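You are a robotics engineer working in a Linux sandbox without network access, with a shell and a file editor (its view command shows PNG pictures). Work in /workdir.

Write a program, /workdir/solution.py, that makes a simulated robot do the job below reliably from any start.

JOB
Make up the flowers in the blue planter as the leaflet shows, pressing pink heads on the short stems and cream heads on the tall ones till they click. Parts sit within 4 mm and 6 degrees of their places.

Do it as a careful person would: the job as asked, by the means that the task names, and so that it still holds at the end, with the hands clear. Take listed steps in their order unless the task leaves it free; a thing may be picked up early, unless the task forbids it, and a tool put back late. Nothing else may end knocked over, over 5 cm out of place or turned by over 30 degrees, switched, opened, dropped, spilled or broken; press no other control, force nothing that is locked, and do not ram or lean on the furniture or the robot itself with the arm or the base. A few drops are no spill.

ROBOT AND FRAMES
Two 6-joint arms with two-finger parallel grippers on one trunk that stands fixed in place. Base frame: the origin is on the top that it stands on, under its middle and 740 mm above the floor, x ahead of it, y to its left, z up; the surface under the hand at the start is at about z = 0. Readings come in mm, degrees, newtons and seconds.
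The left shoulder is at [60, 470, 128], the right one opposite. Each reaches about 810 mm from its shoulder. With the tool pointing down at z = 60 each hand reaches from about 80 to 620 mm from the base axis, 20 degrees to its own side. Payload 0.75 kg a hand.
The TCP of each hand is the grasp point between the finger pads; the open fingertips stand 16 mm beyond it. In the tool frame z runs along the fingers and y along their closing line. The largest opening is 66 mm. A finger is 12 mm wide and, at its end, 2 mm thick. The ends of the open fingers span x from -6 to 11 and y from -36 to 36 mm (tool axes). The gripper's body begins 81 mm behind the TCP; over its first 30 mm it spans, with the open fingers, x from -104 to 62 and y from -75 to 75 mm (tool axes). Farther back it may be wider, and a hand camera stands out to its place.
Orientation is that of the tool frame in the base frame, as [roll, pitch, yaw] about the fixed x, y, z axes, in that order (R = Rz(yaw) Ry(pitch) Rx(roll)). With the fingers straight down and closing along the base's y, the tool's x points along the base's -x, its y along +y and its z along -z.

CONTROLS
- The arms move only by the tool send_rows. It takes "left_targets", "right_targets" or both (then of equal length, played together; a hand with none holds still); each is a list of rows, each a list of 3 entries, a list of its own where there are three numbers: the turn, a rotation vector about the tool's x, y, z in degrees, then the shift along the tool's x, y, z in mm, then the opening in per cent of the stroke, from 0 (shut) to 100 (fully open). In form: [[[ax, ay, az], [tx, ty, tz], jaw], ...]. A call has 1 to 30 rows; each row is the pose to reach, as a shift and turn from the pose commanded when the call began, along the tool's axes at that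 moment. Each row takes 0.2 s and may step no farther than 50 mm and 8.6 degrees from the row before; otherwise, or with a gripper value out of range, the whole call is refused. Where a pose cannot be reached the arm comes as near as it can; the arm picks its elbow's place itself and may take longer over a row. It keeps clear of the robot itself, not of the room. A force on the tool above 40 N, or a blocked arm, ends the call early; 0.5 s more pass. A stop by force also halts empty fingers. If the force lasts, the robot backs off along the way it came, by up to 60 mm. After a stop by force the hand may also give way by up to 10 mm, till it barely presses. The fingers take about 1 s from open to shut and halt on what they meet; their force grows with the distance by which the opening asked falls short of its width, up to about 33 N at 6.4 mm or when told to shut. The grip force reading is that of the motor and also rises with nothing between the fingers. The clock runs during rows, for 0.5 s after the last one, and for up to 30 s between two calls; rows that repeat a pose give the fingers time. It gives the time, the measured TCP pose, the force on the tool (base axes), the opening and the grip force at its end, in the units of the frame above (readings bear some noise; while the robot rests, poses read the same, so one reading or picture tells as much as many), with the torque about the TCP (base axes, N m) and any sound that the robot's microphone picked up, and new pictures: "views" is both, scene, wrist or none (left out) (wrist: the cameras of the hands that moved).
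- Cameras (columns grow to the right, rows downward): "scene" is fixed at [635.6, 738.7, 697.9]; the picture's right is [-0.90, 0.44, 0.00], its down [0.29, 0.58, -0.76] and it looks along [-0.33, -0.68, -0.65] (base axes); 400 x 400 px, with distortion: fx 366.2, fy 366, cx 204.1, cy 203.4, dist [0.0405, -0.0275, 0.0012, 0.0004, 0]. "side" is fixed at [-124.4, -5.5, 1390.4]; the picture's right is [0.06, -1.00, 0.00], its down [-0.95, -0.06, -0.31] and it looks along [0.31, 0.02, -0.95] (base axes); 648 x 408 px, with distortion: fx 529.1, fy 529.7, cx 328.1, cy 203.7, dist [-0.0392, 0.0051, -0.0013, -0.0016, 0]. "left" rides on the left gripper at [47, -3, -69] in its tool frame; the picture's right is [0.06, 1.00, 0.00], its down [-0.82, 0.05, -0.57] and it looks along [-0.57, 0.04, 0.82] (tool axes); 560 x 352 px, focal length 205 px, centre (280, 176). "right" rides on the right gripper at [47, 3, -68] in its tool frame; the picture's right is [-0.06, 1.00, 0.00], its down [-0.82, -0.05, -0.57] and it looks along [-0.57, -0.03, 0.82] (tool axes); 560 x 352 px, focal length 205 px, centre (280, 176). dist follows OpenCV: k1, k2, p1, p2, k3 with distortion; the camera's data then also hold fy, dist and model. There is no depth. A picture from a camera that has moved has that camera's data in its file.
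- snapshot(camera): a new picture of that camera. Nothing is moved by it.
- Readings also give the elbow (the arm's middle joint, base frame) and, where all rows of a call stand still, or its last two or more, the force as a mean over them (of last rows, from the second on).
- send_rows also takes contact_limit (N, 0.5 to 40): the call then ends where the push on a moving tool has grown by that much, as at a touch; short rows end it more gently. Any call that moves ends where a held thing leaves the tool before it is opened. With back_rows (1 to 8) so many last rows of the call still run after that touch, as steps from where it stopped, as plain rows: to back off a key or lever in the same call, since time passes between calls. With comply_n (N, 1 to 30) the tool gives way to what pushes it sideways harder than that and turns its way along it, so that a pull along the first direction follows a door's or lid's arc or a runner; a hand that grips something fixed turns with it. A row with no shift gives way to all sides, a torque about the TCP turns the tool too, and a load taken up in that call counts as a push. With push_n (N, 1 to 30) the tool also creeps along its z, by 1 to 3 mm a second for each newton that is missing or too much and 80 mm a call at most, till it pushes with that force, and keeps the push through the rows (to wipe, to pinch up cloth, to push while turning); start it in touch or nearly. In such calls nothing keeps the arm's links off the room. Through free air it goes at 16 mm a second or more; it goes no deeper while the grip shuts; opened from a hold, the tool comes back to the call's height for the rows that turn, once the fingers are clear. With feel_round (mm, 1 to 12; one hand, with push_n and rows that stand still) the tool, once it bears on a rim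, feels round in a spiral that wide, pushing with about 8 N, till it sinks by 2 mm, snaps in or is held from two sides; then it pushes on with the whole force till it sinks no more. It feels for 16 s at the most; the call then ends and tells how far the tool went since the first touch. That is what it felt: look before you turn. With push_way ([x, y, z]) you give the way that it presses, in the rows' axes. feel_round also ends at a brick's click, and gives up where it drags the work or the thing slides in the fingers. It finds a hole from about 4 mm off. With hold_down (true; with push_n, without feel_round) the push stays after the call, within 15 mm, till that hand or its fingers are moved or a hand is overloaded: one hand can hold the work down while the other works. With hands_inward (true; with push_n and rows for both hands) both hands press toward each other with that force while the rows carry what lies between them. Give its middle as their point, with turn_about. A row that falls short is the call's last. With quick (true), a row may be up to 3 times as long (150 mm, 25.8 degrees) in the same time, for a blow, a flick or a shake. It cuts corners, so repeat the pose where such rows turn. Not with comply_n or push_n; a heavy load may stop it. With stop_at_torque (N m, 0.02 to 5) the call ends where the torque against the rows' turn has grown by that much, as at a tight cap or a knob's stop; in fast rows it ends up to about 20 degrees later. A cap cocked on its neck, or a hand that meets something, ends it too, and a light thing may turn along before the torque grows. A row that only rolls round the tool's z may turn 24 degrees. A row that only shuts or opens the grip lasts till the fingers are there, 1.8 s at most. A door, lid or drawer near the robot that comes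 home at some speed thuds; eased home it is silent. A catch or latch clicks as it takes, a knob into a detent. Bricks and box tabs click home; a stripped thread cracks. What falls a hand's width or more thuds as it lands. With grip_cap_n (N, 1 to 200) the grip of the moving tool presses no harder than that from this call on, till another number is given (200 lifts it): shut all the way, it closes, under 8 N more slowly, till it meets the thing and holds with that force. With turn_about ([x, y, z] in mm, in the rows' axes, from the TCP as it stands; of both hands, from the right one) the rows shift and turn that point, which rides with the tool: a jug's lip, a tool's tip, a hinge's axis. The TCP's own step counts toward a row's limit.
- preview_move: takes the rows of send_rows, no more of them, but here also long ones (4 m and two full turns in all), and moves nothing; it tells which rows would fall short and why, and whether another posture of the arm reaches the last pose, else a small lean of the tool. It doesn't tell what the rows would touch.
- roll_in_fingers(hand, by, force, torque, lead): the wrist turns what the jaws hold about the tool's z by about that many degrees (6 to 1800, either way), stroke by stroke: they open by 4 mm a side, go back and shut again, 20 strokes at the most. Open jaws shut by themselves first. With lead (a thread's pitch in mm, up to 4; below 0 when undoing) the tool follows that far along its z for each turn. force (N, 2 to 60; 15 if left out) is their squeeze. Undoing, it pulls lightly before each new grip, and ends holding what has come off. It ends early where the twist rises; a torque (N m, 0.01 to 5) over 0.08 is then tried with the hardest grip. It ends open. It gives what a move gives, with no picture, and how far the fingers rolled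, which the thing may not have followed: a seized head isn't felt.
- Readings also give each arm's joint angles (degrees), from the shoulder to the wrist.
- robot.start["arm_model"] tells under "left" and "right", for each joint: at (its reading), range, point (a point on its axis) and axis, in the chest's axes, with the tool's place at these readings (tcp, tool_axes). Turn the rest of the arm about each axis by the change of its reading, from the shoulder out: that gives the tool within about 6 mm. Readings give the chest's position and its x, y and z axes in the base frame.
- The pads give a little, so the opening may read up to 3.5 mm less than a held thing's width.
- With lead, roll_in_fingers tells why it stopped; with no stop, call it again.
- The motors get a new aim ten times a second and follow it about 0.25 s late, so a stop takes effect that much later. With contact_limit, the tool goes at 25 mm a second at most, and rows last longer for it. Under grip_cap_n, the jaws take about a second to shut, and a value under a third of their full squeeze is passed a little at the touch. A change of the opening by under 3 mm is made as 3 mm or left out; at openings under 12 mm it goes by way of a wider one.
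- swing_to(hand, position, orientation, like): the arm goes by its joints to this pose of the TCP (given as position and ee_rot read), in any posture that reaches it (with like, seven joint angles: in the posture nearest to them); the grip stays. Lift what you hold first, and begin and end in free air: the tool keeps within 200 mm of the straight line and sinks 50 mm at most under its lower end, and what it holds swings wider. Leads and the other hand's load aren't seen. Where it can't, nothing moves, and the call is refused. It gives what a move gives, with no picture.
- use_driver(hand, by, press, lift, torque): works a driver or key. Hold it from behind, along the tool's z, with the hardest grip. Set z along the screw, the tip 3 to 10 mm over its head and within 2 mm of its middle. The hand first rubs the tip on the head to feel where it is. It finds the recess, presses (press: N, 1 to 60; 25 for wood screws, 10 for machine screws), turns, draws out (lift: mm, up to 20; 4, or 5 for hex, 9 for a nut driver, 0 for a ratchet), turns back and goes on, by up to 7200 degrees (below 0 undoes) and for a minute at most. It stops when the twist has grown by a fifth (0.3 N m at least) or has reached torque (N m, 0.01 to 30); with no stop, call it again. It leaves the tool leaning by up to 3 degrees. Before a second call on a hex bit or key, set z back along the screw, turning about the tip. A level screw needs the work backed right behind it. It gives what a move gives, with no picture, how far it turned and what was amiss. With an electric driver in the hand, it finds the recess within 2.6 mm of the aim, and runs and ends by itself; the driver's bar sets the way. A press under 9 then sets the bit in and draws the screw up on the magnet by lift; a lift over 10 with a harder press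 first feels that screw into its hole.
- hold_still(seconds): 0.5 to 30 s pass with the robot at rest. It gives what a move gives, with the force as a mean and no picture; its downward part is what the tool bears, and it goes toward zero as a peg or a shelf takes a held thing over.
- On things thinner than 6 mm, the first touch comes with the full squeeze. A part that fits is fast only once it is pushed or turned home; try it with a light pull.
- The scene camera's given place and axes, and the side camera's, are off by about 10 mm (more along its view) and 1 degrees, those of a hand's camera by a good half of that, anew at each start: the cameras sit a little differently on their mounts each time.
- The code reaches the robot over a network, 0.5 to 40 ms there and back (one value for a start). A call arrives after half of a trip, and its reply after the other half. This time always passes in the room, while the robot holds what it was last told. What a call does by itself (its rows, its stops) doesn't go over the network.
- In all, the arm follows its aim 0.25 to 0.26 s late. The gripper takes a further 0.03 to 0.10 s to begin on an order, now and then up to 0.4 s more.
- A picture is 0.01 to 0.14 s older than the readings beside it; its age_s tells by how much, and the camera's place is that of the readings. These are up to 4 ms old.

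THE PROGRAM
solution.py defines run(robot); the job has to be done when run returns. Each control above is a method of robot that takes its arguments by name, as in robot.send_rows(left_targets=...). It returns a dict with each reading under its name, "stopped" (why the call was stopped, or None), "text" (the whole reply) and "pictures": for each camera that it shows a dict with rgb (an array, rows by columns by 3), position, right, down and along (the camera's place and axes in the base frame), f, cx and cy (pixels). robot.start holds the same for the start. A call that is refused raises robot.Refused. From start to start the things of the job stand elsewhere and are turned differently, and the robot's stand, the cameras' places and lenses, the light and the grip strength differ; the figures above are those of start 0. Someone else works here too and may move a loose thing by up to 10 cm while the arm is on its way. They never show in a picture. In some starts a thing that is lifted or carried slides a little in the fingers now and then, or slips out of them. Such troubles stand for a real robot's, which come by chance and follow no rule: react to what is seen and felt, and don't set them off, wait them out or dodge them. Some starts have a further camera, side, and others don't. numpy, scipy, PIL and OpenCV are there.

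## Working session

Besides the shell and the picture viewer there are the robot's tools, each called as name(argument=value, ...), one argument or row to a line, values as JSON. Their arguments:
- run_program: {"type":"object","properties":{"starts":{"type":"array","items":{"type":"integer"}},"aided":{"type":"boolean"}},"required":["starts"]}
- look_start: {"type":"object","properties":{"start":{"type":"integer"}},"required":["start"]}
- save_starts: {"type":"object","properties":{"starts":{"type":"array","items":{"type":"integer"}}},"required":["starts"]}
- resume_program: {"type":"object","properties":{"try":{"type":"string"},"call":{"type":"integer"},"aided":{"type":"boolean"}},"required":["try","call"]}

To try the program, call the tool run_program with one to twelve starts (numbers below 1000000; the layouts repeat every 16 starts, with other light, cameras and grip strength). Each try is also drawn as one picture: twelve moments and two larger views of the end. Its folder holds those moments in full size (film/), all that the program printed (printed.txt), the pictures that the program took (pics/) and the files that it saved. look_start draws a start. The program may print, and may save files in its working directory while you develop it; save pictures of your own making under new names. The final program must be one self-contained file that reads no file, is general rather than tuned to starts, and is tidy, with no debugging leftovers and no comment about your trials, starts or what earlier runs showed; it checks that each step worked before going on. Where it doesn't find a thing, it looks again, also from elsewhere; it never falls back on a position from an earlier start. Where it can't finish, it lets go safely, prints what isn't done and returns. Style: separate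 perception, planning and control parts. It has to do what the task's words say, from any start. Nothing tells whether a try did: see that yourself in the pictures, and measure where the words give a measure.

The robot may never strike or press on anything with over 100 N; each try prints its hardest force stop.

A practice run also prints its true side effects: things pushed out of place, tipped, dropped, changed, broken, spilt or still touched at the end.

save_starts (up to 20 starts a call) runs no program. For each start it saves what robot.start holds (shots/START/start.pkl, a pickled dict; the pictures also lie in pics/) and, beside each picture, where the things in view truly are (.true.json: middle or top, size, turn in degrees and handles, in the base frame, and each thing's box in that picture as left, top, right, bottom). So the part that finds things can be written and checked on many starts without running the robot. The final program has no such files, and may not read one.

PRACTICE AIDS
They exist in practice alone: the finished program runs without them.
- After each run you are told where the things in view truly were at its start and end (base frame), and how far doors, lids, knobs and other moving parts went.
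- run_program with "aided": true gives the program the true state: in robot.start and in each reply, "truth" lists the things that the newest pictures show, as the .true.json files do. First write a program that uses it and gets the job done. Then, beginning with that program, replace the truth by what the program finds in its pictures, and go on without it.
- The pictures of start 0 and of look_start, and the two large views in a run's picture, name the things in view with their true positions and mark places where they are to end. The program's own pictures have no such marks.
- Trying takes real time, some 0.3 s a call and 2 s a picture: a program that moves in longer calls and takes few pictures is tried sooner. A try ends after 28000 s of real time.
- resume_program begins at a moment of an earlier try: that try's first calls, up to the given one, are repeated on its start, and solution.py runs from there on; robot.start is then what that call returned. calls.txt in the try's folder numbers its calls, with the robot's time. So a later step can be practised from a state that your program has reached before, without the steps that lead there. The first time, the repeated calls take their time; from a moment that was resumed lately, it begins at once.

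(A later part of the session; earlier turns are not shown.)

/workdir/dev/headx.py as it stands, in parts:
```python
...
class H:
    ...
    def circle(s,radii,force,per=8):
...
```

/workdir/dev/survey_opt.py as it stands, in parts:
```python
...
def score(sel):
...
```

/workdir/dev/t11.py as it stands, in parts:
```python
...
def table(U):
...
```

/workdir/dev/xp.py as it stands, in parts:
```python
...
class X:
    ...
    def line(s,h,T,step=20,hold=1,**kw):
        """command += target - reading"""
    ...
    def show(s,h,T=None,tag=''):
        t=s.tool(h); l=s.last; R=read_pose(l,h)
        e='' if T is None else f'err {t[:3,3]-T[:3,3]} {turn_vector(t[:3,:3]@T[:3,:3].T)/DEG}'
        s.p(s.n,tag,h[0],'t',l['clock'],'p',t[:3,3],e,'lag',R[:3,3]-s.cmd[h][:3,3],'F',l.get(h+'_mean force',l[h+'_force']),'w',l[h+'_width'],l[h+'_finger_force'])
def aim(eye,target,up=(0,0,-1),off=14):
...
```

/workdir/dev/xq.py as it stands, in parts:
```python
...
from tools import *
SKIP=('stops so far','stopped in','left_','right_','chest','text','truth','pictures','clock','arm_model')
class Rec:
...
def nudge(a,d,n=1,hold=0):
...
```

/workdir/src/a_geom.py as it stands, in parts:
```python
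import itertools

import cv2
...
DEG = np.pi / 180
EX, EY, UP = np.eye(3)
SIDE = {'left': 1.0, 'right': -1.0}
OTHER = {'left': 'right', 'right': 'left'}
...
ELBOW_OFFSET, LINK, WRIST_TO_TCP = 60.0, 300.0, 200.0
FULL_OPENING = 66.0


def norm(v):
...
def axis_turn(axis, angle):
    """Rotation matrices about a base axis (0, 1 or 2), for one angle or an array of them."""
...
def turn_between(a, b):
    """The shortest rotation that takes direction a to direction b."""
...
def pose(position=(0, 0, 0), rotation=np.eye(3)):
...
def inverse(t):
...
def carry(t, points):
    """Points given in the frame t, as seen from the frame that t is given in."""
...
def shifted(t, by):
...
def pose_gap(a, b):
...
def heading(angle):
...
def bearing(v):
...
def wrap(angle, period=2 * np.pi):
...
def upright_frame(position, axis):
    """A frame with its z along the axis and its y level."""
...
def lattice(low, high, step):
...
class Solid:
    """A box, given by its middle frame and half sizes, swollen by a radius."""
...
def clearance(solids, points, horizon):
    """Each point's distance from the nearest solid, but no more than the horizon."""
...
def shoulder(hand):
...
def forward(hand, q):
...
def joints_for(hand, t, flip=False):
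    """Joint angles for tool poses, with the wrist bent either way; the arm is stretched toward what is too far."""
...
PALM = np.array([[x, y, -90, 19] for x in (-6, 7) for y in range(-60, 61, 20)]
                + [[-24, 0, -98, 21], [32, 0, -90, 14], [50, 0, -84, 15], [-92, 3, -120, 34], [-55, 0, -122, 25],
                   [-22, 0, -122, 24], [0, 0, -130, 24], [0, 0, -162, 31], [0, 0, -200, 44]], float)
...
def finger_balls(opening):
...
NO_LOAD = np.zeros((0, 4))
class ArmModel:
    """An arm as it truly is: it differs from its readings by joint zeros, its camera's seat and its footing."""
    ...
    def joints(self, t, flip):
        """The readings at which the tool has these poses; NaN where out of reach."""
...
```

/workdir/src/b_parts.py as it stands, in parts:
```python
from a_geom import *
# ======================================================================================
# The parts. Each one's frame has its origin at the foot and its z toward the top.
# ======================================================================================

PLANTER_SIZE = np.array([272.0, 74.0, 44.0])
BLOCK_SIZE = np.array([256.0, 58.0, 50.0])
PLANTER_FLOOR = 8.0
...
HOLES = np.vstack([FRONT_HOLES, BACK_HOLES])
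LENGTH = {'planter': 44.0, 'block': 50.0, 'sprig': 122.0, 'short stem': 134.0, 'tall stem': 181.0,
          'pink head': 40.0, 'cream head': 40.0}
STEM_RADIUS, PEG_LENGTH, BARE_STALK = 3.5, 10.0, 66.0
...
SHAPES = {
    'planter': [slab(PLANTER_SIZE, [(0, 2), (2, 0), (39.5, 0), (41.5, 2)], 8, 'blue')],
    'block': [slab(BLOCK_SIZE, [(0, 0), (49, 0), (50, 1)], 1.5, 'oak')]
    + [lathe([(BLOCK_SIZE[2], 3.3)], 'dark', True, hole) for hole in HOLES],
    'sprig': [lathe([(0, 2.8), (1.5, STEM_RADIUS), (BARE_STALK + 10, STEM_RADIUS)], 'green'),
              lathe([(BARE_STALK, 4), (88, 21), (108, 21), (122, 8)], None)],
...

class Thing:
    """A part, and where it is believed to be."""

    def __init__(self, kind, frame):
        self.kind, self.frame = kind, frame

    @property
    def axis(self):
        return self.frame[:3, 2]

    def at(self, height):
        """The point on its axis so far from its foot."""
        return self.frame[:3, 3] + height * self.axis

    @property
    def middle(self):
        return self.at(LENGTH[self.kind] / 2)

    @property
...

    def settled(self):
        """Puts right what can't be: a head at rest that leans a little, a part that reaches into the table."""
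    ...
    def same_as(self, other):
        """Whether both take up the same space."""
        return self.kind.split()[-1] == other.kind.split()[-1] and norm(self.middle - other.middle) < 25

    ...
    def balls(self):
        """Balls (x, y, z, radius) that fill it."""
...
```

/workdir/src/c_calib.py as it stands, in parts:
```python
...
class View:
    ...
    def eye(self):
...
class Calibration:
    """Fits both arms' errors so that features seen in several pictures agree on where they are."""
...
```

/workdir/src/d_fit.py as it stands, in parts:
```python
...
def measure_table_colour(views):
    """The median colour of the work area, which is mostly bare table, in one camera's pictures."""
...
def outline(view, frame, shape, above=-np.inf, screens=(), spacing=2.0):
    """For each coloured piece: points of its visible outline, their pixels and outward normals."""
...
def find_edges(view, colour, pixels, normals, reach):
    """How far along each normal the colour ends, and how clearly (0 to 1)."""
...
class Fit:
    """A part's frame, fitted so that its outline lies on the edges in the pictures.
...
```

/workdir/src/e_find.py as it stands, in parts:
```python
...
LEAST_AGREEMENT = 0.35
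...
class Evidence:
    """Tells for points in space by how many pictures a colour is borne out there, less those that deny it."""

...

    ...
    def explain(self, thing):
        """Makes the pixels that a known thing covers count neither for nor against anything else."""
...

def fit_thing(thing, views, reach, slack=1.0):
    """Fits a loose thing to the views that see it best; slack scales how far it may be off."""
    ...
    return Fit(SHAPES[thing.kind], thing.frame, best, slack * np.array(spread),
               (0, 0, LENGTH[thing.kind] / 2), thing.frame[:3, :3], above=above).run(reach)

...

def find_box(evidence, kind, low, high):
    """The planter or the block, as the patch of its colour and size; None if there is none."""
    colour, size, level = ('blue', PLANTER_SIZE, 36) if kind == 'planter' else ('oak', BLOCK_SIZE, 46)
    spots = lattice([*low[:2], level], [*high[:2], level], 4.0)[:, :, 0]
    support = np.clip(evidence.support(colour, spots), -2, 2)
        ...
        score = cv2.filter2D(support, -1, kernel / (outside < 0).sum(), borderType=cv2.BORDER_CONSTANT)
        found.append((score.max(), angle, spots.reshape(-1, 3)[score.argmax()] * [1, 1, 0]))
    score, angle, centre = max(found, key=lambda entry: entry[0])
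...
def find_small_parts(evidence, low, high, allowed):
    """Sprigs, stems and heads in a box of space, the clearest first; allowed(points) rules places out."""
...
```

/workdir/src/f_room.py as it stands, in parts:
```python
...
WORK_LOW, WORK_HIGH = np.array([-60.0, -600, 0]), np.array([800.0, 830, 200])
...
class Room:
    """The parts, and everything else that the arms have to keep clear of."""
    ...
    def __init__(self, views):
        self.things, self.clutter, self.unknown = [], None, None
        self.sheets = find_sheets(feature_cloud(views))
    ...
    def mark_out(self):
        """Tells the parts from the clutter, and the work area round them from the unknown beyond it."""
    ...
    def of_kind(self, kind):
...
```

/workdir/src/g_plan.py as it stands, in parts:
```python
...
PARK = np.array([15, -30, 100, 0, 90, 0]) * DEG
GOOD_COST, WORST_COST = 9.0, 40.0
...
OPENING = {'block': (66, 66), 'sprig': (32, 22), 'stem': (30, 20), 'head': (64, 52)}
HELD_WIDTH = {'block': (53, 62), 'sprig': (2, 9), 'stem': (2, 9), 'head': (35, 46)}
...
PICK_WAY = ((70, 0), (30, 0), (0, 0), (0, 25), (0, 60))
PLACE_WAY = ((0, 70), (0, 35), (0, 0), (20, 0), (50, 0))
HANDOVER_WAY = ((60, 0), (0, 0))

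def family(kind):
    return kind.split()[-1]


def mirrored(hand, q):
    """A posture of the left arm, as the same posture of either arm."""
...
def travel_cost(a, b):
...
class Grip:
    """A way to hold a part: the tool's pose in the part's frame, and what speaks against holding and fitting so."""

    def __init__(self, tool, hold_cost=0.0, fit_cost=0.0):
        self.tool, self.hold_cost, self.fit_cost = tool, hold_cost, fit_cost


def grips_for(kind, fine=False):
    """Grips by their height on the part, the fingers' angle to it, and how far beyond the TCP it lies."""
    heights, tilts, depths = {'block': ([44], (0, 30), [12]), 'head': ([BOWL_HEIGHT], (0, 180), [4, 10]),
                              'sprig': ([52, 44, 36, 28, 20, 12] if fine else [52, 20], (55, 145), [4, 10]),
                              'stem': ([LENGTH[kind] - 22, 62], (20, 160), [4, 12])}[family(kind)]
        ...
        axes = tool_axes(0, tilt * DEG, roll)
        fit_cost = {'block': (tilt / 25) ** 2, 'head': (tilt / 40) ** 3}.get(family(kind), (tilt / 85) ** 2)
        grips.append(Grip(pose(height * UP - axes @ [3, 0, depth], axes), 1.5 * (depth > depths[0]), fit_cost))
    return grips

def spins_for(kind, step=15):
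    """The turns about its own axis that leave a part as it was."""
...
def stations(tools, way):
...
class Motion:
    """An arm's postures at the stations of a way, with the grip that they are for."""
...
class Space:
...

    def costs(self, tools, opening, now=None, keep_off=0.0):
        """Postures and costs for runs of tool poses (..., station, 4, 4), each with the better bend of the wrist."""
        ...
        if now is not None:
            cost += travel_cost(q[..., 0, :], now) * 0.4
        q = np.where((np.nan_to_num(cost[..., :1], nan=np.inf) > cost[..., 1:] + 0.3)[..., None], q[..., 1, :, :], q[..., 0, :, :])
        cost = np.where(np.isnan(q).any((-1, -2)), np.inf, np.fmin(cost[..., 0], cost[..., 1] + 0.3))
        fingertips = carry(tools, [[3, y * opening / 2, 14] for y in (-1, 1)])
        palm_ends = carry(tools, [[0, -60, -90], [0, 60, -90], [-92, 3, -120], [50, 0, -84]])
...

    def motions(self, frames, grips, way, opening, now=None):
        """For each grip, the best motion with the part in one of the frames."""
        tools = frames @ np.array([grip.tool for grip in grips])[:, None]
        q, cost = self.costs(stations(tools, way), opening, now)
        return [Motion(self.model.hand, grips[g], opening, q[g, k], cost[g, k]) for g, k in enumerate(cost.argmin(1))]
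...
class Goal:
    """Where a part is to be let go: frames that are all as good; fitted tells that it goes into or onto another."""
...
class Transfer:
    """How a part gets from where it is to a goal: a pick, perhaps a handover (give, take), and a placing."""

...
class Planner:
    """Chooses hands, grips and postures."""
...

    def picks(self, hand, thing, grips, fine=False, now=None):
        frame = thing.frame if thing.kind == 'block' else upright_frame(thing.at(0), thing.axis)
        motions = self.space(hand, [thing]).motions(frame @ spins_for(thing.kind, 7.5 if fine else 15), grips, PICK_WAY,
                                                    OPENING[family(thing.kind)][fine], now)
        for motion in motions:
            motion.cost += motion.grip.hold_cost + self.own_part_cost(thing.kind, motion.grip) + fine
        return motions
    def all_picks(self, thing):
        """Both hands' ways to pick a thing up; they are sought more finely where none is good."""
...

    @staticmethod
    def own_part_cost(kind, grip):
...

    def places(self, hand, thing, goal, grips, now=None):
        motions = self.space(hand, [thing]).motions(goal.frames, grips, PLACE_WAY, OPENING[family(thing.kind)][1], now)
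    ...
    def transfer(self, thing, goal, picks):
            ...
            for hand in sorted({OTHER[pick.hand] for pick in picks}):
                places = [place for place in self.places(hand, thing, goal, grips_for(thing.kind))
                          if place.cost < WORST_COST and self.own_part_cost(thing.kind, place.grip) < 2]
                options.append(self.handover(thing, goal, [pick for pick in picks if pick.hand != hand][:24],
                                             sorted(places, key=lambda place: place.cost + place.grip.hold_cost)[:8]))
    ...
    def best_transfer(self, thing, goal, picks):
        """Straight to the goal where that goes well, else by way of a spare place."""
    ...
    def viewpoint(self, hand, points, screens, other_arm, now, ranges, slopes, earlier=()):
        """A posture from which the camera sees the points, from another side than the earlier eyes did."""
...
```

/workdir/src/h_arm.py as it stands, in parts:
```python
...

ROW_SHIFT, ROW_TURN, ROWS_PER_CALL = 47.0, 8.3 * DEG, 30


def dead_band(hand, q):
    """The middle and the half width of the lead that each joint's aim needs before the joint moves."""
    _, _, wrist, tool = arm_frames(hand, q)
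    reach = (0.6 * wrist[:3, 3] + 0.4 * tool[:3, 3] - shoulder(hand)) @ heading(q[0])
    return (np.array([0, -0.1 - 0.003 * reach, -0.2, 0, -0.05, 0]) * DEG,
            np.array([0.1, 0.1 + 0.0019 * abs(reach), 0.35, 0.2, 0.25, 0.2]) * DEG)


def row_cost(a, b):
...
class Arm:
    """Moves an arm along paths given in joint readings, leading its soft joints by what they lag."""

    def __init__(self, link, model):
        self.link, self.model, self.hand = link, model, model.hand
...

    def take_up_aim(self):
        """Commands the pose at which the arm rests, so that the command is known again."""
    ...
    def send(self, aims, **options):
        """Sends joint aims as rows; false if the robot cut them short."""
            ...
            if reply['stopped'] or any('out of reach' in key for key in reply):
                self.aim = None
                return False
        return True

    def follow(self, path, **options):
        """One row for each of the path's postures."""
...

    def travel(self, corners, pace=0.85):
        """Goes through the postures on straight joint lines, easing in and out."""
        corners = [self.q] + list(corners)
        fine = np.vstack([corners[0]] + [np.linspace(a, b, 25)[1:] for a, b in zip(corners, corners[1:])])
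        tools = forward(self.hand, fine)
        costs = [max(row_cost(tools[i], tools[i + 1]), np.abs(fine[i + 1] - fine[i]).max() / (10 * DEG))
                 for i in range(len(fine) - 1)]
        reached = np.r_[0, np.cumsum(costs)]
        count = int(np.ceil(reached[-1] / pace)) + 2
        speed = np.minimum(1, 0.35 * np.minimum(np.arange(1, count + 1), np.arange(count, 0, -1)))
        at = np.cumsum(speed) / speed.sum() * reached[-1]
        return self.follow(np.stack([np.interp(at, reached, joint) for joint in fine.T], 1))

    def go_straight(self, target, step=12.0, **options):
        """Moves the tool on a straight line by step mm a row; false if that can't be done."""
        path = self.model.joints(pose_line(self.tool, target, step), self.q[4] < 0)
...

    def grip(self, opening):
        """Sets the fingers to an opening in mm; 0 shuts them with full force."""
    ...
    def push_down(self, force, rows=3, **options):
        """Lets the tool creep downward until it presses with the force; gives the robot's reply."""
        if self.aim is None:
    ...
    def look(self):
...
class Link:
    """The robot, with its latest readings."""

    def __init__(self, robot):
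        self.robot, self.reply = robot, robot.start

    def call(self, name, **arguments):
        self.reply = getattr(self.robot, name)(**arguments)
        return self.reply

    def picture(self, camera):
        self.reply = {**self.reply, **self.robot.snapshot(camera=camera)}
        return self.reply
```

```bash
cd /workdir && python - <<'EOF'
s=open('src/g_plan.py').read()
s=s.replace('''    def __init__(self, tool, hold_cost=0.0, fit_cost=0.0):
        self.tool, self.hold_cost, self.fit_cost = tool, hold_cost, fit_cost
''','''    def __init__(self, kind, tool, hold_cost=0.0):
        tilt = np.arccos(np.clip(-tool[2, 2], -1, 1)) / DEG
        self.tool, self.hold_cost = tool, hold_cost
        self.fit_cost = {'block': (tilt / 25) ** 2, 'head': (tilt / 40) ** 3}.get(family(kind), (tilt / 85) ** 2)


def fouls_part(kind, tool):
    """Whether a hand that grips a part would touch it with its palm, or a sprig's leaves with its fingers."""
    solids = Thing(kind, inverse(tool)).solids()
    fingers = finger_balls(STEM_RADIUS * 2)
    return ((clearance(solids, PALM[:, :3], 70) - PALM[:, 3]).min() < 12
            or kind == 'sprig' and (clearance(solids[1:], fingers[:, :3], 30) - fingers[:, 3]).min() < 0)
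''')
s=s.replace("def grips_for(kind, fine=False):","@functools.cache\ndef grips_for(kind, fine=False):")
s=s.replace("else [52, 20], (55, 145), [4, 10])","else [52, 20], (25, 165), [4, 10])")
a=s.index("        fit_cost = {'block': (tilt / 25) ** 2, 'head': (tilt / 40) ** 3}.get(family(kind), (tilt / 85) ** 2)\n        grips.append"); b=s.index("def spins_for")
s=s[:a]+'''        grips.append(Grip(kind, pose(height * UP - axes @ [PAD_MIDDLE, 0, depth], axes), 1.5 * (depth > depths[0])))
    return [grip for grip in grips if not fouls_part(kind, grip.tool)]


'''+s[b:]
a=s.index("    @staticmethod"); b=s.index("    def places(")
s=s[:a]+s[b:]
s=s.replace(" + self.own_part_cost(thing.kind, motion.grip) + fine"," + fine")
s=s.replace('''                places = [place for place in self.places(hand, thing, goal, grips_for(thing.kind))
                          if place.cost < WORST_COST and self.own_part_cost(thing.kind, place.grip) < 2]
''','''                places = self.places(hand, thing, goal, grips_for(thing.kind))
''')
s=s.replace("[[3, y * opening / 2, 14]","[[PAD_MIDDLE, y * opening / 2, 14]")
a=s.index("def family("); b=s.index("def mirrored")
s=s[:a]+s[b:]
open('src/g_plan.py','w').write(s)
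s=open('src/b_parts.py').read()
s=s.replace("class Thing:",'''def family(kind):
    return kind.split()[-1]


class Thing:''').replace("self.kind.split()[-1] == other.kind.split()[-1]","family(self.kind) == family(other.kind)")
s=s.replace("        self.kind, self.frame = kind, frame\n","        self.kind, self.frame, self.fitted = kind, frame, False\n").replace('"""A part, and where it is believed to be."""','"""A part, where it is believed to be, and whether it has been fitted into its place."""')
open('src/b_parts.py','w').write(s)
s=open('src/a_geom.py').read()
s=s.replace("import itertools\n","import functools\nimport itertools\n").replace("FULL_OPENING = 66.0\n","FULL_OPENING, PAD_MIDDLE = 66.0, 3.0\n")
open('src/a_geom.py','w').write(s)

s=open('src/d_fit.py').read()
s+='''
    def doubt_at(self, point):
        """The covariance of a point of the part, along the axes that its frame is given in."""
        lever = carry(self.frame, point) - self.pivot - self.axes @ self.moved[:3]
        slope = np.c_[self.axes, np.cross(self.axes.T, lever).T]
        return slope @ self.doubt @ slope.T
'''
open('src/d_fit.py','w').write(s)

s=open('src/e_find.py').read()
s=s.replace("def fit_thing(thing, views, reach, slack=1.0):","def fit_thing(thing, views, reach, slack=1.0, screens=()):").replace("thing.frame[:3, :3], above=above).run(reach)","thing.frame[:3, :3], above=above, screens=screens).run(reach)")
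s=s.replace('''def find_box(evidence, kind, low, high):''','''def find_box(evidence, kind, low, high, foot=0.0):''').replace("lattice([*low[:2], level], [*high[:2], level], 4.0)","lattice([*low[:2], foot + level], [*high[:2], foot + level], 4.0)").replace("[score.argmax()] * [1, 1, 0]))","[score.argmax()] - level * UP))")
s+='''

def fit_held(held, hand, views, reach, screens=(), loose=1.0):
    """Fits a part in a hand's tool frame; the fingers leave it free only to slide and to swivel between them."""
    spread = np.array([3, 0.7, 3, 3 if 'head' in held.kind else 1, 6, 1]) * loose
    grip = carry(inverse(held.frame), [PAD_MIDDLE, 0, 4]) * UP
    return Fit(SHAPES[held.kind], held.frame, views, spread, grip, screens=screens,
               carrier=lambda view: view.models[hand].tool(view.joints[hand])).run(reach)


def find_held(held, hand, views, screens):
    """Like fit_held, but also tries whether the part has swivelled or slid further."""
    best = fit_held(held, hand, views, 6, screens)
    for angle, slide in itertools.product((0, -7, 7, -16, 16, -28, 28, -42, 42), (0, -10)):
        if best.agreement > 0.6:
            break
        swivel = pose([PAD_MIDDLE, 0, 4], axis_turn(1, angle * DEG)) @ pose([-PAD_MIDDLE, 0, -4])
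        other = fit_held(Thing(held.kind, swivel @ held.frame @ pose(slide * UP)), hand, views, 9, screens, 1.5)
        best = other if other.agreement > best.agreement + 0.05 else best
    return best


def fit_base(base, seat, views, reach, screens):
    """Fits the part that another is to go into or onto, minding most what is near the seat."""
    if 'stem' in base.kind:
        return Fit(SHAPES[base.kind], base.frame, views, [3, 3, 3, 1, 1, 0.1], seat,
                   above=carry(base.frame, seat)[2] - 40, screens=screens).run(reach)
    return Fit(SHAPES[base.kind], base.frame, views, [3, 3, 3, 0.4, 0.4, 1], seat, screens=screens,
               above=base.at(LENGTH[base.kind] - 9)[2]).run(reach)


class Gauge:
    """Where a held part's foot has to go, in its arm's own terms.

    Each picture shows both the foot and its seat, so that the errors of the camera's place cancel out;
    what the pictures tell across their lines of sight is put together.
    """

    def __init__(self, held, hand, base, seat):
        self.held, self.hand, self.base, self.seat = held, hand, base, seat
        self.foot, self.goal, self.doubt = held.at(0), carry(base.frame, seat), 9 * np.eye(3)
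        self.base_frame, self.last, self.surprise = base.frame, None, 0.0

    def add(self, view, screens):
        """Takes in a picture of the other hand's camera; false if it doesn't show both parts where expected."""
        tool = view.models[self.hand].tool(view.joints[self.hand])
        part = Fit(SHAPES[self.held.kind], self.held.frame, [view], [3, 3, 3, 2, 2, 1], (0, 0, 20),
                   carrier=lambda _: tool, screens=screens + self.base.solids()).run(4)
        base = fit_base(Thing(self.base.kind, self.base_frame), self.seat, [view], 6,
                        screens + Thing(self.held.kind, tool @ part.frame).solids())
        log('gauge', round(part.agreement, 2), round(part.count), round(base.agreement, 2), round(base.count))  # dev
        show('gauge', (view, tool @ part.frame, part), (view, base.frame, base))  # dev
        if min(part.agreement, base.agreement) < 0.25:
            return False
        foot = carry(tool, self.foot)
        if self.last is not None:
            self.doubt += (0.1 + 0.015 * norm(foot - self.last)) ** 2 * np.eye(3)
        seen = foot - (carry(tool @ part.frame, [0, 0, 0]) - carry(base.frame, self.seat))
        noise = tool[:3, :3] @ part.doubt_at(np.zeros(3)) @ tool[:3, :3].T + base.doubt_at(self.seat) + 0.02 * np.eye(3)
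        across = upright_frame(foot, foot - view.eye)[:3, :2].T
        gain = self.doubt @ across.T @ np.linalg.inv(across @ (self.doubt + noise) @ across.T)
        change = gain @ across @ (seen - self.goal)
        self.goal, self.doubt = self.goal + change, self.doubt - gain @ across @ self.doubt
        self.held.frame = pose(self.foot, part.frame[:3, :3])
        self.base_frame = shifted(base.frame, self.goal - carry(base.frame, self.seat))
        self.last, self.surprise = foot, norm(change)
        log('   goal', self.goal, 'change', change, 'sd', np.sqrt(np.diag(self.doubt)), 'tilt', (tool @ self.held.frame)[:2, 2] / DEG)  # dev
        return True
'''
open('src/e_find.py','w').write(s)

s=open('src/a_geom.py').read()
s=s.replace("\n# ======================================================================================\n# Geometry","from devlog import log, show  # dev\n\n# ======================================================================================\n# Geometry",1)
open('src/a_geom.py','w').write(s)

s=open('src/f_room.py').read()
s+='''
    def arrangement(self):
        """The planter and all that has been fitted into it."""
        return [thing for thing in self.things if thing.fitted or thing.kind == 'planter']

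    def move_arrangement(self, thing, frame):
        """Moves the whole arrangement so that one of its parts gets this frame."""
        change = frame @ inverse(thing.frame)
        for member in self.arrangement():
            member.frame = change @ member.frame

    def take_in(self, views, low, high):
        """Finds anew the loose parts whose middles lie in a box of space."""
        def inside(thing):
            return np.all((thing.middle[:2] > low[:2]) & (thing.middle[:2] < high[:2]))

        evidence = Evidence(views)
        seated = any(block.fitted for block in self.of_kind('block'))
        for kind in ('block',) if seated else ('planter', 'block'):
            known = self.of_kind(kind)
            if kind in self.in_hand or known and not inside(known[0]):
                continue
            found = find_box(evidence, kind, low - 150, high + 150, PLANTER_FLOOR * seated)
            if found and known and known[0] in self.arrangement():
                self.move_arrangement(known[0], laid_level(found.frame, known[0].frame))
            elif found or kind == 'block' and not seated:
                self.things = [thing for thing in self.things if thing not in known] + [found] * bool(found)
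        self.things = [thing for thing in self.things if thing.fitted or thing.kind in ('planter', 'block') or not inside(thing)]
        for thing in self.things:
            if thing.kind not in ('planter', 'block'):
                evidence.explain(thing)
        for found in find_small_parts(evidence, low, high, self.may_hold_part):
            if not any(found.same_as(thing) for thing in self.things):
                self.things.append(found)


def laid_level(frame, like):
    """The frame, level and at the height of another, and turned half round if that is more like it."""
    angle = bearing(like[:3, 0]) + wrap(bearing(frame[:3, 0]) - bearing(like[:3, 0]), np.pi)
    return pose([*frame[:2, 3], like[2, 3]], axis_turn(2, angle))
'''
s=s.replace("self.things, self.clutter, self.unknown = [], None, None","self.things, self.in_hand, self.clutter, self.unknown = [], [], None, None")
open('src/f_room.py','w').write(s)

s=open('src/h_arm.py').read()
s=s.replace('''ROW_SHIFT, ROW_TURN, ROWS_PER_CALL = 47.0, 8.3 * DEG, 30
''','''ROW_SHIFT, ROW_TURN, ROWS_PER_CALL = 47.0, 8.3 * DEG, 30
JOINT_STIFFNESS = np.array([145, 250, 400, 55, 113, 30]) * 1000.0


class Setback(Exception):
    """A step has not worked; where tells round which point things should be looked at again."""

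    def __init__(self, text, where=None):
        super().__init__(text)
        self.where = where
''')
a=s.index("    def __init__(self, link, model):"); b=s.index("    @property\n    def q")
s=s[:a]+'''    def __init__(self, link, hand):
        self.link, self.model, self.hand = link, link.models[hand], hand
        self.jaw = 100 * min(self.opening / FULL_OPENING, 1.0)
        self.aim, self.trust_lead = None, False
        self.held = None

'''+s[b:]
s=s.replace('''    def take_up_aim(self):''','''    @property
    def force(self):
        return np.array(self.link.reply[self.hand + '_force'])

    @property
    def load(self):
        return self.held.balls() if self.held else NO_LOAD

    def solids(self):
        return self.model.solids(self.q, self.opening, self.load)

    def take_up_aim(self):''')
a=s.index("    def travel("); b=s.index("    def go_straight")
s=s[:a]+'''    def travel(self, corners, pace=0.85):
        """Goes through the postures on straight joint lines, easing in and out of each."""
        path = []
        for a, b in zip([self.q] + list(corners), corners):
            fine = np.linspace(a, b, 25)
            tools = forward(self.hand, fine)
            reached = np.cumsum([0] + [max(row_cost(*pair), np.abs(b - a).max() / (240 * DEG), 1e-6)
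                                       for pair in zip(tools, tools[1:])])
            count = int(np.ceil(reached[-1] / pace)) + 2
            speed = np.minimum(1, 0.35 * np.minimum(np.arange(1, count + 1), np.arange(count, 0, -1)))
            at = np.cumsum(speed) / speed.sum() * reached[-1]
            path += list(np.stack([np.interp(at, reached, joint) for joint in fine.T], 1))
        return self.follow(path)

'''+s[b:]
s=s.replace('''    def grip(self, opening):''','''    def nudge(self, shift):
        """Shifts the aim a little."""
        if self.aim is None:
            self.take_up_aim()
        return self.send([joints_for(self.hand, shifted(forward(self.hand, self.aim), shift), self.aim[4] < 0)])

    def creep(self, point, goal, way, step=3.0, resistance=8.0):
        """Brings a point of the tool frame to a goal along a way, by steps that also take out the sideways error.

        False if it is held up, that is, if the force against it grows by more than the resistance.
        """
        free = self.force @ way
        for _ in range(30):
            miss = goal - carry(self.tool, point)
            ahead = miss @ way
            log('      creep', miss, self.force)  # dev
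            if ahead < 0.5:
                return True
            if free - self.force @ way > resistance or not self.nudge(0.6 * (miss - ahead * way) + min(ahead + 0.3, step) * way):
                break
        return False

    def lean(self, force):
        """Adds to the joints' aims what it takes for the tool to press by so much more without giving way."""
        q = self.q
        slope = (forward(self.hand, q + 1e-5 * np.eye(6))[:, :3, 3] - forward(self.hand, q)[:3, 3]) / 1e-5
        return self.send([self.aim + slope @ force / JOINT_STIFFNESS] * 2)

    def grip(self, opening):''')
s=s.replace('''    def __init__(self, robot):
        self.robot, self.reply = robot, robot.start

    def call(self, name, **arguments):
        self.reply = getattr(self.robot, name)(**arguments)
        return self.reply
''','''    def __init__(self, robot):
        self.robot, self.reply, self.clicks = robot, robot.start, 0
        self.models = {hand: ArmModel(hand, robot.start) for hand in SIDE}

    def call(self, name, **arguments):
        try:
            self.reply = getattr(self.robot, name)(**arguments)
        except self.robot.Refused as refusal:
            raise Setback(f'the robot refused a move: {refusal}') from None
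        self.clicks += any(word in str(self.reply.get('heard')) for word in ('snap', 'click'))
''').replace('"""The robot, with its latest readings."""','"""The robot, with its latest readings and a count of the clicks that it has heard."""')
s=s.replace('''        """Lets the tool creep downward until it presses with the force; gives the robot's reply."""''','''        """Lets the tool creep downward until it presses with the force."""''').replace("        self.aim = None\n        return self.link.reply\n","        self.aim = None\n")
open('src/h_arm.py','w').write(s)
EOF
cat > src/i_rig.py <<'EOF'
from h_arm import *
# ======================================================================================
# Control: both arms in the room, and looking about with their cameras
# ======================================================================================

# Postures (of the left arm) from which the cameras see all of the table, high above anything on it.
SURVEY = np.array([
    [-33, -39, 112, 15, 78, 120], [-68, -16, 92, 25, 77, 121], [-69, 3, 71, 41, 101, 97], [-32, 14, 58, -24, 87, 78],
    [4, 7, 60, 2, 97, 81], [14, -25, 97, 3, 101, 124], [35, -40, 113, -35, 89, 15], [15, -26, 109, -45, 100, -69],
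    [46, -24, 108, -47, 92, -111], [98, -23, 108, -43, 101, -85], [65, -16, 102, -40, 76, -107],
    [36, -2, 86, -37, 79, -91], [-22, 25, 51, -50, 99, -78], [-23, 9, 74, -44, 82, -123],
    [-57, -24, 105, -39, 70, -106], [-96, -29, 100, 22, 94, -93], [-112, -34, 111, 40, 92, -70]]) * DEG
RAISE = np.array([0, -14, 4, 0, 0, 0]) * DEG


class Rig:
    """Both arms, and what is known of the room."""

    def __init__(self, robot):
        self.link = Link(robot)
        self.arms = {hand: Arm(self.link, hand) for hand in SIDE}
        self.room = self.planner = None
        self.chance = np.random.default_rng(0)

    @property
    def holder(self):
        return next((arm for arm in self.arms.values() if arm.held), None)

    def other(self, arm):
        return self.arms[OTHER[arm.hand]]

    def check_hold(self, arm):
        """Raises a setback if the arm has lost what it held."""
        if arm.held:
            least, most = HELD_WIDTH[family(arm.held.kind)]
            if not least < arm.opening < most:
                lost, arm.held = Thing(arm.held.kind, arm.tool @ arm.held.frame), None
                raise Setback(f'the {lost.kind} is not in the fingers', lost.middle)

    def expect(self, arm, done, text):
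        self.check_hold(arm)
        if not done:
            raise Setback(f'the {arm.hand} arm was held up {text}')

    def route(self, arm, goal):
        upright = arm.held.axis if arm.held and arm.held.kind == 'block' else None
        space = self.planner.space(arm.hand, (), self.other(arm).solids())
        return space.route(arm.q, goal, arm.opening, arm.load, upright)

    def move(self, arm, goal, corners=None):
        """Takes an arm to a posture by a free way."""
        if np.abs(arm.q - goal).max() > 1.5 * DEG:
            corners = corners or self.route(arm, goal)
            if corners is None:
                raise Setback(f'the {arm.hand} arm has no free way')
            log('move', arm.hand, (np.array(corners) / DEG).round().astype(int).tolist())  # dev
            self.expect(arm, arm.travel(corners, 0.6 if arm.held else 0.85), 'on its way')
            log('   off', (arm.q - goal) / DEG)  # dev

    def slide(self, arm, tool, step=12.0):
        """Takes the tool to a pose on a straight line."""
        self.expect(arm, arm.go_straight(tool, step), 'on a straight move')

    def park(self, arm):
        self.move(arm, mirrored(arm.hand, PARK))

    def screens(self, skip=(), arms=()):
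        """What may hide something from a camera."""
        return (self.room.TRUNK + [solid for thing in self.room.things if thing not in skip for solid in thing.solids()]
                + [solid for arm in arms for solid in arm.model.solids(arm.q, arm.opening)])

    def turn_to(self, arm, points, ranges, slopes, earlier=(), skip=()):
        """Brings a free hand to where its camera sees the points; false if there is no such place."""
        other = self.other(arm)
        for motion in self.planner.viewpoint(arm.hand, points, self.screens(skip, [other]) + self.room.sheets,
                                             other.solids(), arm.q, ranges, slopes, earlier)[:4]:
            corners = self.route(arm, motion.postures[0])
            if corners:
                if arm.opening < FULL_OPENING - 4:
                    arm.grip(FULL_OPENING)
                self.move(arm, motion.postures[0], corners)
                log('viewpoint', arm.hand, round(motion.cost, 1), (carry(arm.tool, arm.model.mount[:3, 3]) - points.mean(0)).round())  # dev
                return True
        return False

    def sweep(self, jitter):
        """Pictures from all the survey postures, each moved at random by about so many degrees."""
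        views = []
        for arm in self.arms.values():
            if not arm.held:
                arm.grip(FULL_OPENING)
                for posture in SURVEY:
                    change = self.chance.normal(size=6) * jitter * DEG * [1, 0, 0, 1, 1, 2]
                    self.expect(arm, arm.travel([mirrored(arm.hand, posture + change)]), 'while looking about')
                    views.append(arm.look())
                self.expect(arm, arm.travel([mirrored(arm.hand, PARK)]), 'while looking about')
        return views

    def first_survey(self):
        """Calibrates the arms by the pictures of a sweep, and finds the room and the parts in them."""
        for arm in self.arms.values():
            self.expect(arm, arm.travel([arm.q + RAISE]), 'while rising')
        for arm in self.arms.values():
            self.expect(arm, arm.travel([mirrored(arm.hand, PARK)]), 'while rising')
        views = self.sweep(0)
        if not Calibration(list(self.link.models.values()), views).fit():
            views += self.sweep(3)
            if not Calibration(list(self.link.models.values()), views).fit():
                raise Setback('the cameras could not be calibrated')
        for hand, model in self.link.models.items():
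            model.table_colour = measure_table_colour([view for view in views if view.hand == hand])
        self.room = Room(views)
        self.room.take_in(views, WORK_LOW, WORK_HIGH)
        self.level_on_table(views)
        self.room.mark_out()
        self.planner = Planner(self.link.models, self.room)

    def level_on_table(self, views):
        """Makes the table the level zero, going by the block, whose height is known."""
        for block in self.room.of_kind('block'):
            height = fit_thing(block, views, 3).frame[2, 3]
            log('table at', height)  # dev
            if block.axis[2] > 0.999 and abs(height) < 8:
                for model in self.link.models.values():
                    model.footing = shifted(model.footing, -height * UP)
                for thing in self.room.things:
                    thing.frame = shifted(thing.frame, -height * UP)
                    thing.settled()

    def survey(self):
        """Looks over all of the table again."""
        for arm in self.arms.values():
            self.park(arm)
        self.room.in_hand = [arm.held.kind for arm in self.arms.values() if arm.held]
        self.room.take_in(self.sweep(3), WORK_LOW, WORK_HIGH)
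        self.room.mark_out()

    def look_around(self, point, radius=150.0):
        """Looks from several sides at what lies round a point."""
        centre, views = np.r_[point[:2], 30], []
        points = centre + np.vstack([0 * UP, radius / 2 * heading(np.arange(4) * np.pi / 2)])
        for arm in self.arms.values():
            self.park(arm)
        for arm in sorted(self.arms.values(), key=lambda arm: norm(shoulder(arm.hand) - centre)):
            for slope in (60, 40, 75, 50):
                if not arm.held and len(views) < 6 and self.turn_to(
                        arm, points, (270, 330, 400, 480), (slope, slope - 12, slope + 12), [view.eye for view in views]):
                    views.append(arm.look())
            self.park(arm)
        if len(views) < 3:
            return self.survey()
        self.room.in_hand = [arm.held.kind for arm in self.arms.values() if arm.held]
        reach = np.array([radius, radius, 1e3])
        self.room.take_in(views, np.maximum(centre - reach, WORK_LOW), np.minimum(centre + reach, WORK_HIGH))
        log('found', [(t.kind, t.middle.round(), t.axis.round(2)) for t in self.room.things if norm(t.middle - centre) < radius * 1.4 and not t.fitted])  # dev
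EOF
cat > src/j_skills.py <<'EOF'
from i_rig import *
# ======================================================================================
# Control: handling the parts
# ======================================================================================

ROD_DEPTH = 25.0


def backed(tool, by):
    return shifted(tool, -by * tool[:3, 2])


def aligned(arm, foot, base_frame):
    """The tool pose that stands the held part upright with its foot at a point; a block also lines up with its base."""
    part = arm.tool @ arm.held.frame
    change = turn_between(part[:3, 2], UP)
    if arm.held.kind == 'block':
        change = axis_turn(2, wrap(bearing(base_frame[:3, 0]) - bearing(change @ part[:3, 0]), np.pi)) @ change
    return pose(foot, change @ part[:3, :3]) @ inverse(arm.held.frame)


class Place:
    """Where a part belongs: on a base, at a seat given in the base's frame, sunk in by a depth."""

    def __init__(self, kind, base, seat, depth):
        self.kind, self.base, self.seat, self.depth = kind, base, np.array(seat, float), depth

    @property
    def frame(self):
        return self.base.frame @ pose(self.seat - self.depth * UP)

    def goal(self):
        """A rod is let go part way in, and slides home by itself."""
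        early = self.depth - ROD_DEPTH if self.base.kind == 'block' else 0
        return Goal(shifted(self.frame, early * UP) @ spins_for(self.kind), True)


class Skills:
    """Picks parts up, hands them over, puts them down and fits them; a step that fails raises a setback."""

    def __init__(self, rig):
        self.rig = rig

    @property
    def room(self):
        return self.rig.room

    def confirm(self, thing, views, reach):
        """Refines where a loose thing is; raises a setback if it isn't there."""
        fit = fit_thing(thing, views, reach, 1.0, self.rig.screens([thing]))
        log('confirm', thing.kind, round(fit.agreement, 2), round(fit.count), fit.moved[:3], fit.moved[3:] / DEG)  # dev
        show('confirm', *[(view, fit.frame, fit) for view in views])  # dev
        if fit.agreement < LEAST_AGREEMENT:
            raise Setback(f'the {thing.kind} is not where it was', thing.middle)
        thing.frame = fit.frame
        thing.settled()

    def close_on(self, arm, thing, grasp):
        """Moves in the last bit and shuts the fingers, which centre the part between them."""
        arrived = arm.creep(np.zeros(3), grasp[:3, 3], grasp[:3, 2])
        if not arrived and (grasp[:3, 3] - arm.tool[:3, 3]) @ grasp[:3, 2] > 4:
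            raise Setback(f'the fingers did not get round the {thing.kind}', thing.middle)
        part = inverse(arm.tool) @ thing.frame
        arm.grip(0)
        grip = carry(inverse(part), [PAD_MIDDLE, 0, 4]) * UP
        square = turn_between(part[:3, 1], EY * np.sign(part[1, 1])) if thing.kind == 'block' else turn_between(part[:3, 2], part[:3, 2] * [1, 0, 1])
        arm.held = Thing(thing.kind, pose(carry(part, grip) * [1, 0, 1], square @ part[:3, :3]) @ pose(-grip))
        log('closed', arm.opening, arm.link.reply[arm.hand + '_finger_force'], arm.held.at(0), arm.held.axis)  # dev

    def pick(self, thing, motion):
        rig, arm = self.rig, self.rig.arms[motion.hand]
        rig.park(rig.other(arm))
        rig.move(arm, motion.postures[0])
        views = [arm.look()]
        self.confirm(thing, views, 7)
        arm.grip(motion.opening)
        for back in (30, 9):
            fine = motion.opening < OPENING[family(thing.kind)][0]
            motion = rig.planner.picks(arm.hand, thing, [motion.grip], fine, motion.postures[0], 8)[0]
            grasp = arm.model.tool(motion.postures[2])
            if motion.cost > WORST_COST or pose_gap(grasp, arm.tool)[1] > 35 * DEG:
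                raise Setback(f'the {thing.kind} lies otherwise than it seemed')
            rig.slide(arm, backed(grasp, back), 8)
            views.append(arm.look())
            self.confirm(thing, views[-1:] if back < 20 else views, 3)
        self.close_on(arm, thing, grasp)
        self.room.things.remove(thing)
        rig.check_hold(arm)
        rig.slide(arm, shifted(arm.tool, PICK_WAY[-1][1] * UP), 8)

    def let_go(self, arm):
        """Opens the fingers and draws them back; gives the part as it was let go."""
        part, arm.held = Thing(arm.held.kind, arm.tool @ arm.held.frame), None
        arm.grip(OPENING[family(part.kind)][1])
        self.room.things.append(part)
        return part

    def draw_back(self, arm):
        self.rig.slide(arm, backed(arm.tool, PLACE_WAY[-1][0]), 8)

    def hand_over(self, give, take):
        rig = self.rig
        giver, taker = rig.arms[give.hand], rig.arms[take.hand]
        rig.park(taker)
        rig.move(giver, give.postures[-1])
        taker.grip(take.opening)
        rig.move(taker, take.postures[0])
        views = [giver.look()]
        for back in (30, 9):
            views.append(taker.look())
            fit = find_held(giver.held, giver.hand, views, [])
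            seen = Fit(SHAPES[giver.held.kind], giver.tool @ fit.frame, views[1:], [2, 2, 2, 1, 1, 1],
                       carry(take.grip.tool, [PAD_MIDDLE, 0, 4]), screens=rig.screens((), [giver])).run(4)
            log('handover', round(fit.agreement, 2), round(seen.agreement, 2), fit.moved[:3], fit.moved[3:] / DEG, seen.moved[:3])  # dev
            show('handover', (views[0], giver.tool @ fit.frame, fit), (views[-1], seen.frame, seen))  # dev
            part, giver.held.frame = Thing(giver.held.kind, seen.frame), fit.frame
            grasp = min(part.frame @ spins_for(part.kind, 2) @ take.grip.tool, key=lambda t: pose_gap(t, taker.tool)[1])
            if seen.agreement < 0.25 or pose_gap(grasp, taker.tool)[1] > 14 * DEG:
                raise Setback(f'the {part.kind} sits otherwise in the fingers than it seemed')
            rig.slide(taker, backed(grasp, back), 8)
        self.close_on(taker, part, grasp)
        rig.check_hold(taker)
        giver.held = None
        giver.grip(give.opening)
        rig.slide(giver, backed(giver.tool, HANDOVER_WAY[0][0]), 8)
        rig.check_hold(taker)
        rig.park(giver)

    def put_down(self, motion):
        """Sets the held part down on the table."""
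        rig, arm = self.rig, self.rig.arms[motion.hand]
        rig.park(rig.other(arm))
        rig.move(arm, motion.postures[0])
        down = arm.model.tool(motion.postures[2])
        rig.slide(arm, shifted(down, 12 * UP), 8)
        arm.creep(np.zeros(3), down[:3, 3] - 2 * UP, -UP, 2.0, 4.0)
        part = self.let_go(arm).settled()
        self.draw_back(arm)
        return part

    def fit(self, place, motion):
        """Brings the held part to its place and fits it there."""
        rig, arm = self.rig, self.rig.arms[motion.hand]
        watcher = rig.other(arm)
        rig.park(watcher)
        rig.move(arm, motion.postures[0])
        enter = {'block': self.seat_block, 'head': self.press_head}.get(family(place.kind), self.insert_rod)
        for attempt in range(4):
            gauge = self.line_up(arm, watcher, place)
            if enter(arm, watcher, place, gauge, attempt):
                break
            log('missed')  # dev
            rig.slide(arm, shifted(arm.tool, (gauge.goal[2] + 25 - carry(arm.tool, gauge.foot)[2]) * UP), 6)
        else:
            raise Setback(f'the {place.kind} did not go into its place')
        part = self.let_go(arm)
        self.draw_back(arm)
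        self.check_fitted(part, place, watcher, gauge)

    def line_up(self, arm, watcher, place):
        """Brings the part's foot just above its seat, watched from two sides by the other hand's camera."""
        rig, kind = self.rig, family(place.kind)
        seat = carry(place.base.frame, place.seat)
        ranges, slopes, spots = {
            'block': ((250, 300, 380, 480), (22, 32, 42), np.array([[x, 0, 5] for x in (-130, -60, 60, 130)])),
            'head': ((135, 165, 210, 280, 380), (10, 2, 20, 32), np.outer([-6, 0, 6, 14], UP)),
        }.get(kind, ((165, 200, 260, 340, 450), (33, 24, 45), np.outer([1, 12, 30, 55], UP)))
        points, skip = seat + spots @ place.base.frame[:3, :3].T, [place.base]
        if not rig.turn_to(watcher, points, ranges, slopes, (), skip):
            raise Setback(f'the place of the {place.kind} cannot be watched')
        view = watcher.look()
        held = find_held(arm.held, arm.hand, [arm.look(), view], rig.screens())
        log('held', round(held.agreement, 2), held.moved[:3], held.moved[3:] / DEG)  # dev
        show('held', *[(v, arm.tool @ held.frame, held) for v in held.views])  # dev
        rig.check_hold(arm)
        arm.held.frame = held.frame
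        gauge = Gauge(arm.held, arm.hand, place.base, place.seat)

        def measure(picture):
            if not gauge.add(picture, rig.screens(skip, [arm])) or norm(gauge.goal - seat) > 10:
                raise Setback(f'the {place.base.kind} is not where it was', seat)

        measure(view)
        upright = aligned(arm, gauge.goal + 14 * UP, gauge.base_frame)
        if pose_gap(upright, arm.tool)[1] > 12 * DEG:
            raise Setback(f'the {place.kind} has swivelled in the fingers')
        rig.slide(arm, shifted(upright, 10 * UP), 8)
        rig.slide(arm, upright, 5)
        if kind == 'head':
            measure(watcher.look())
        if rig.turn_to(watcher, points, ranges, slopes, [view.eye], skip):
            measure(watcher.look())
        rig.slide(arm, aligned(arm, gauge.goal + 10 * UP, gauge.base_frame), 4)
        return gauge

    @staticmethod
    def depth(arm, gauge):
        return gauge.goal[2] - carry(arm.tool, gauge.foot)[2]

    def seat_block(self, arm, watcher, place, gauge, attempt):
        arm.creep(gauge.foot, gauge.goal - 9 * UP, -UP, 2.5, 3.0)
        if self.depth(arm, gauge) < 8:
            arm.push_down(5, feel_round=5 + 2 * attempt)
        if 8 < self.depth(arm, gauge) < place.depth - 3:
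            arm.push_down(6, 14)
        log('block depth', self.depth(arm, gauge))  # dev
        self.rig.check_hold(arm)
        return self.depth(arm, gauge) > place.depth - 4

    def insert_rod(self, arm, watcher, place, gauge, attempt):
        if not arm.creep(gauge.foot, gauge.goal - 5 * UP, -UP, 2.5, 4.0):
            log('feeling at', self.depth(arm, gauge))  # dev
            arm.push_down(5, feel_round=4)
        self.rig.check_hold(arm)
        if self.depth(arm, gauge) < 4:
            return False
        foot = carry(arm.tool, gauge.foot)
        arm.creep(gauge.foot, foot - (ROD_DEPTH - self.depth(arm, gauge)) * UP, -UP, 5.0, 9.0)
        log('rod depth', self.depth(arm, gauge))  # dev
        self.rig.check_hold(arm)
        return self.depth(arm, gauge) > ROD_DEPTH - 5

    def press_head(self, arm, watcher, place, gauge, attempt):
        arm.creep(gauge.foot, gauge.goal + 4.5 * UP, -UP, 2.0)
        if not gauge.add(watcher.look(), self.rig.screens([place.base], [arm])) or gauge.surprise > 1.5:
            return False
        free, clicks = arm.force[2], self.rig.link.clicks
        arm.creep(gauge.foot, gauge.goal - 2.5 * UP, -UP, 1.2, 4.0)
        for _ in range(14):
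            push, depth = arm.force[2] - free, self.depth(arm, gauge)
            log('      press', round(push, 1), round(depth, 1))  # dev
            if self.rig.link.clicks > clicks or push > 9 and depth < 2 or arm.force[2] > 36 or arm.aim is None:
                break
            arm.lean(-4 * UP)
        self.rig.check_hold(arm)
        entered = self.rig.link.clicks > clicks or self.depth(arm, gauge) > 4
        arm.take_up_aim()
        return entered

    def check_fitted(self, part, place, watcher, gauge):
        """Looks whether the part sits in its place."""
        part.frame = place.frame if part.kind != 'block' else laid_level(place.frame, pose(place.frame[:3, 3], part.frame[:3, :3]))
        view = watcher.look()
        screens = self.rig.screens([part], [self.rig.other(watcher)])
        fit = Fit(SHAPES[part.kind], shifted(part.frame, gauge.goal - carry(place.base.frame, place.seat)), [view],
                  [2, 2, 5, 1, 1, 1], screens=screens).run(5)
        log('fitted', part.kind, round(fit.agreement, 2), round(fit.count), fit.moved[:3], fit.moved[3:] / DEG)  # dev
        show('fitted', (view, fit.frame, fit))  # dev
        part.fitted = True
        place.part = part
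EOF
cat > src/k_job.py <<'EOF'
from j_skills import *
# ======================================================================================
# The job, in the leaflet's order
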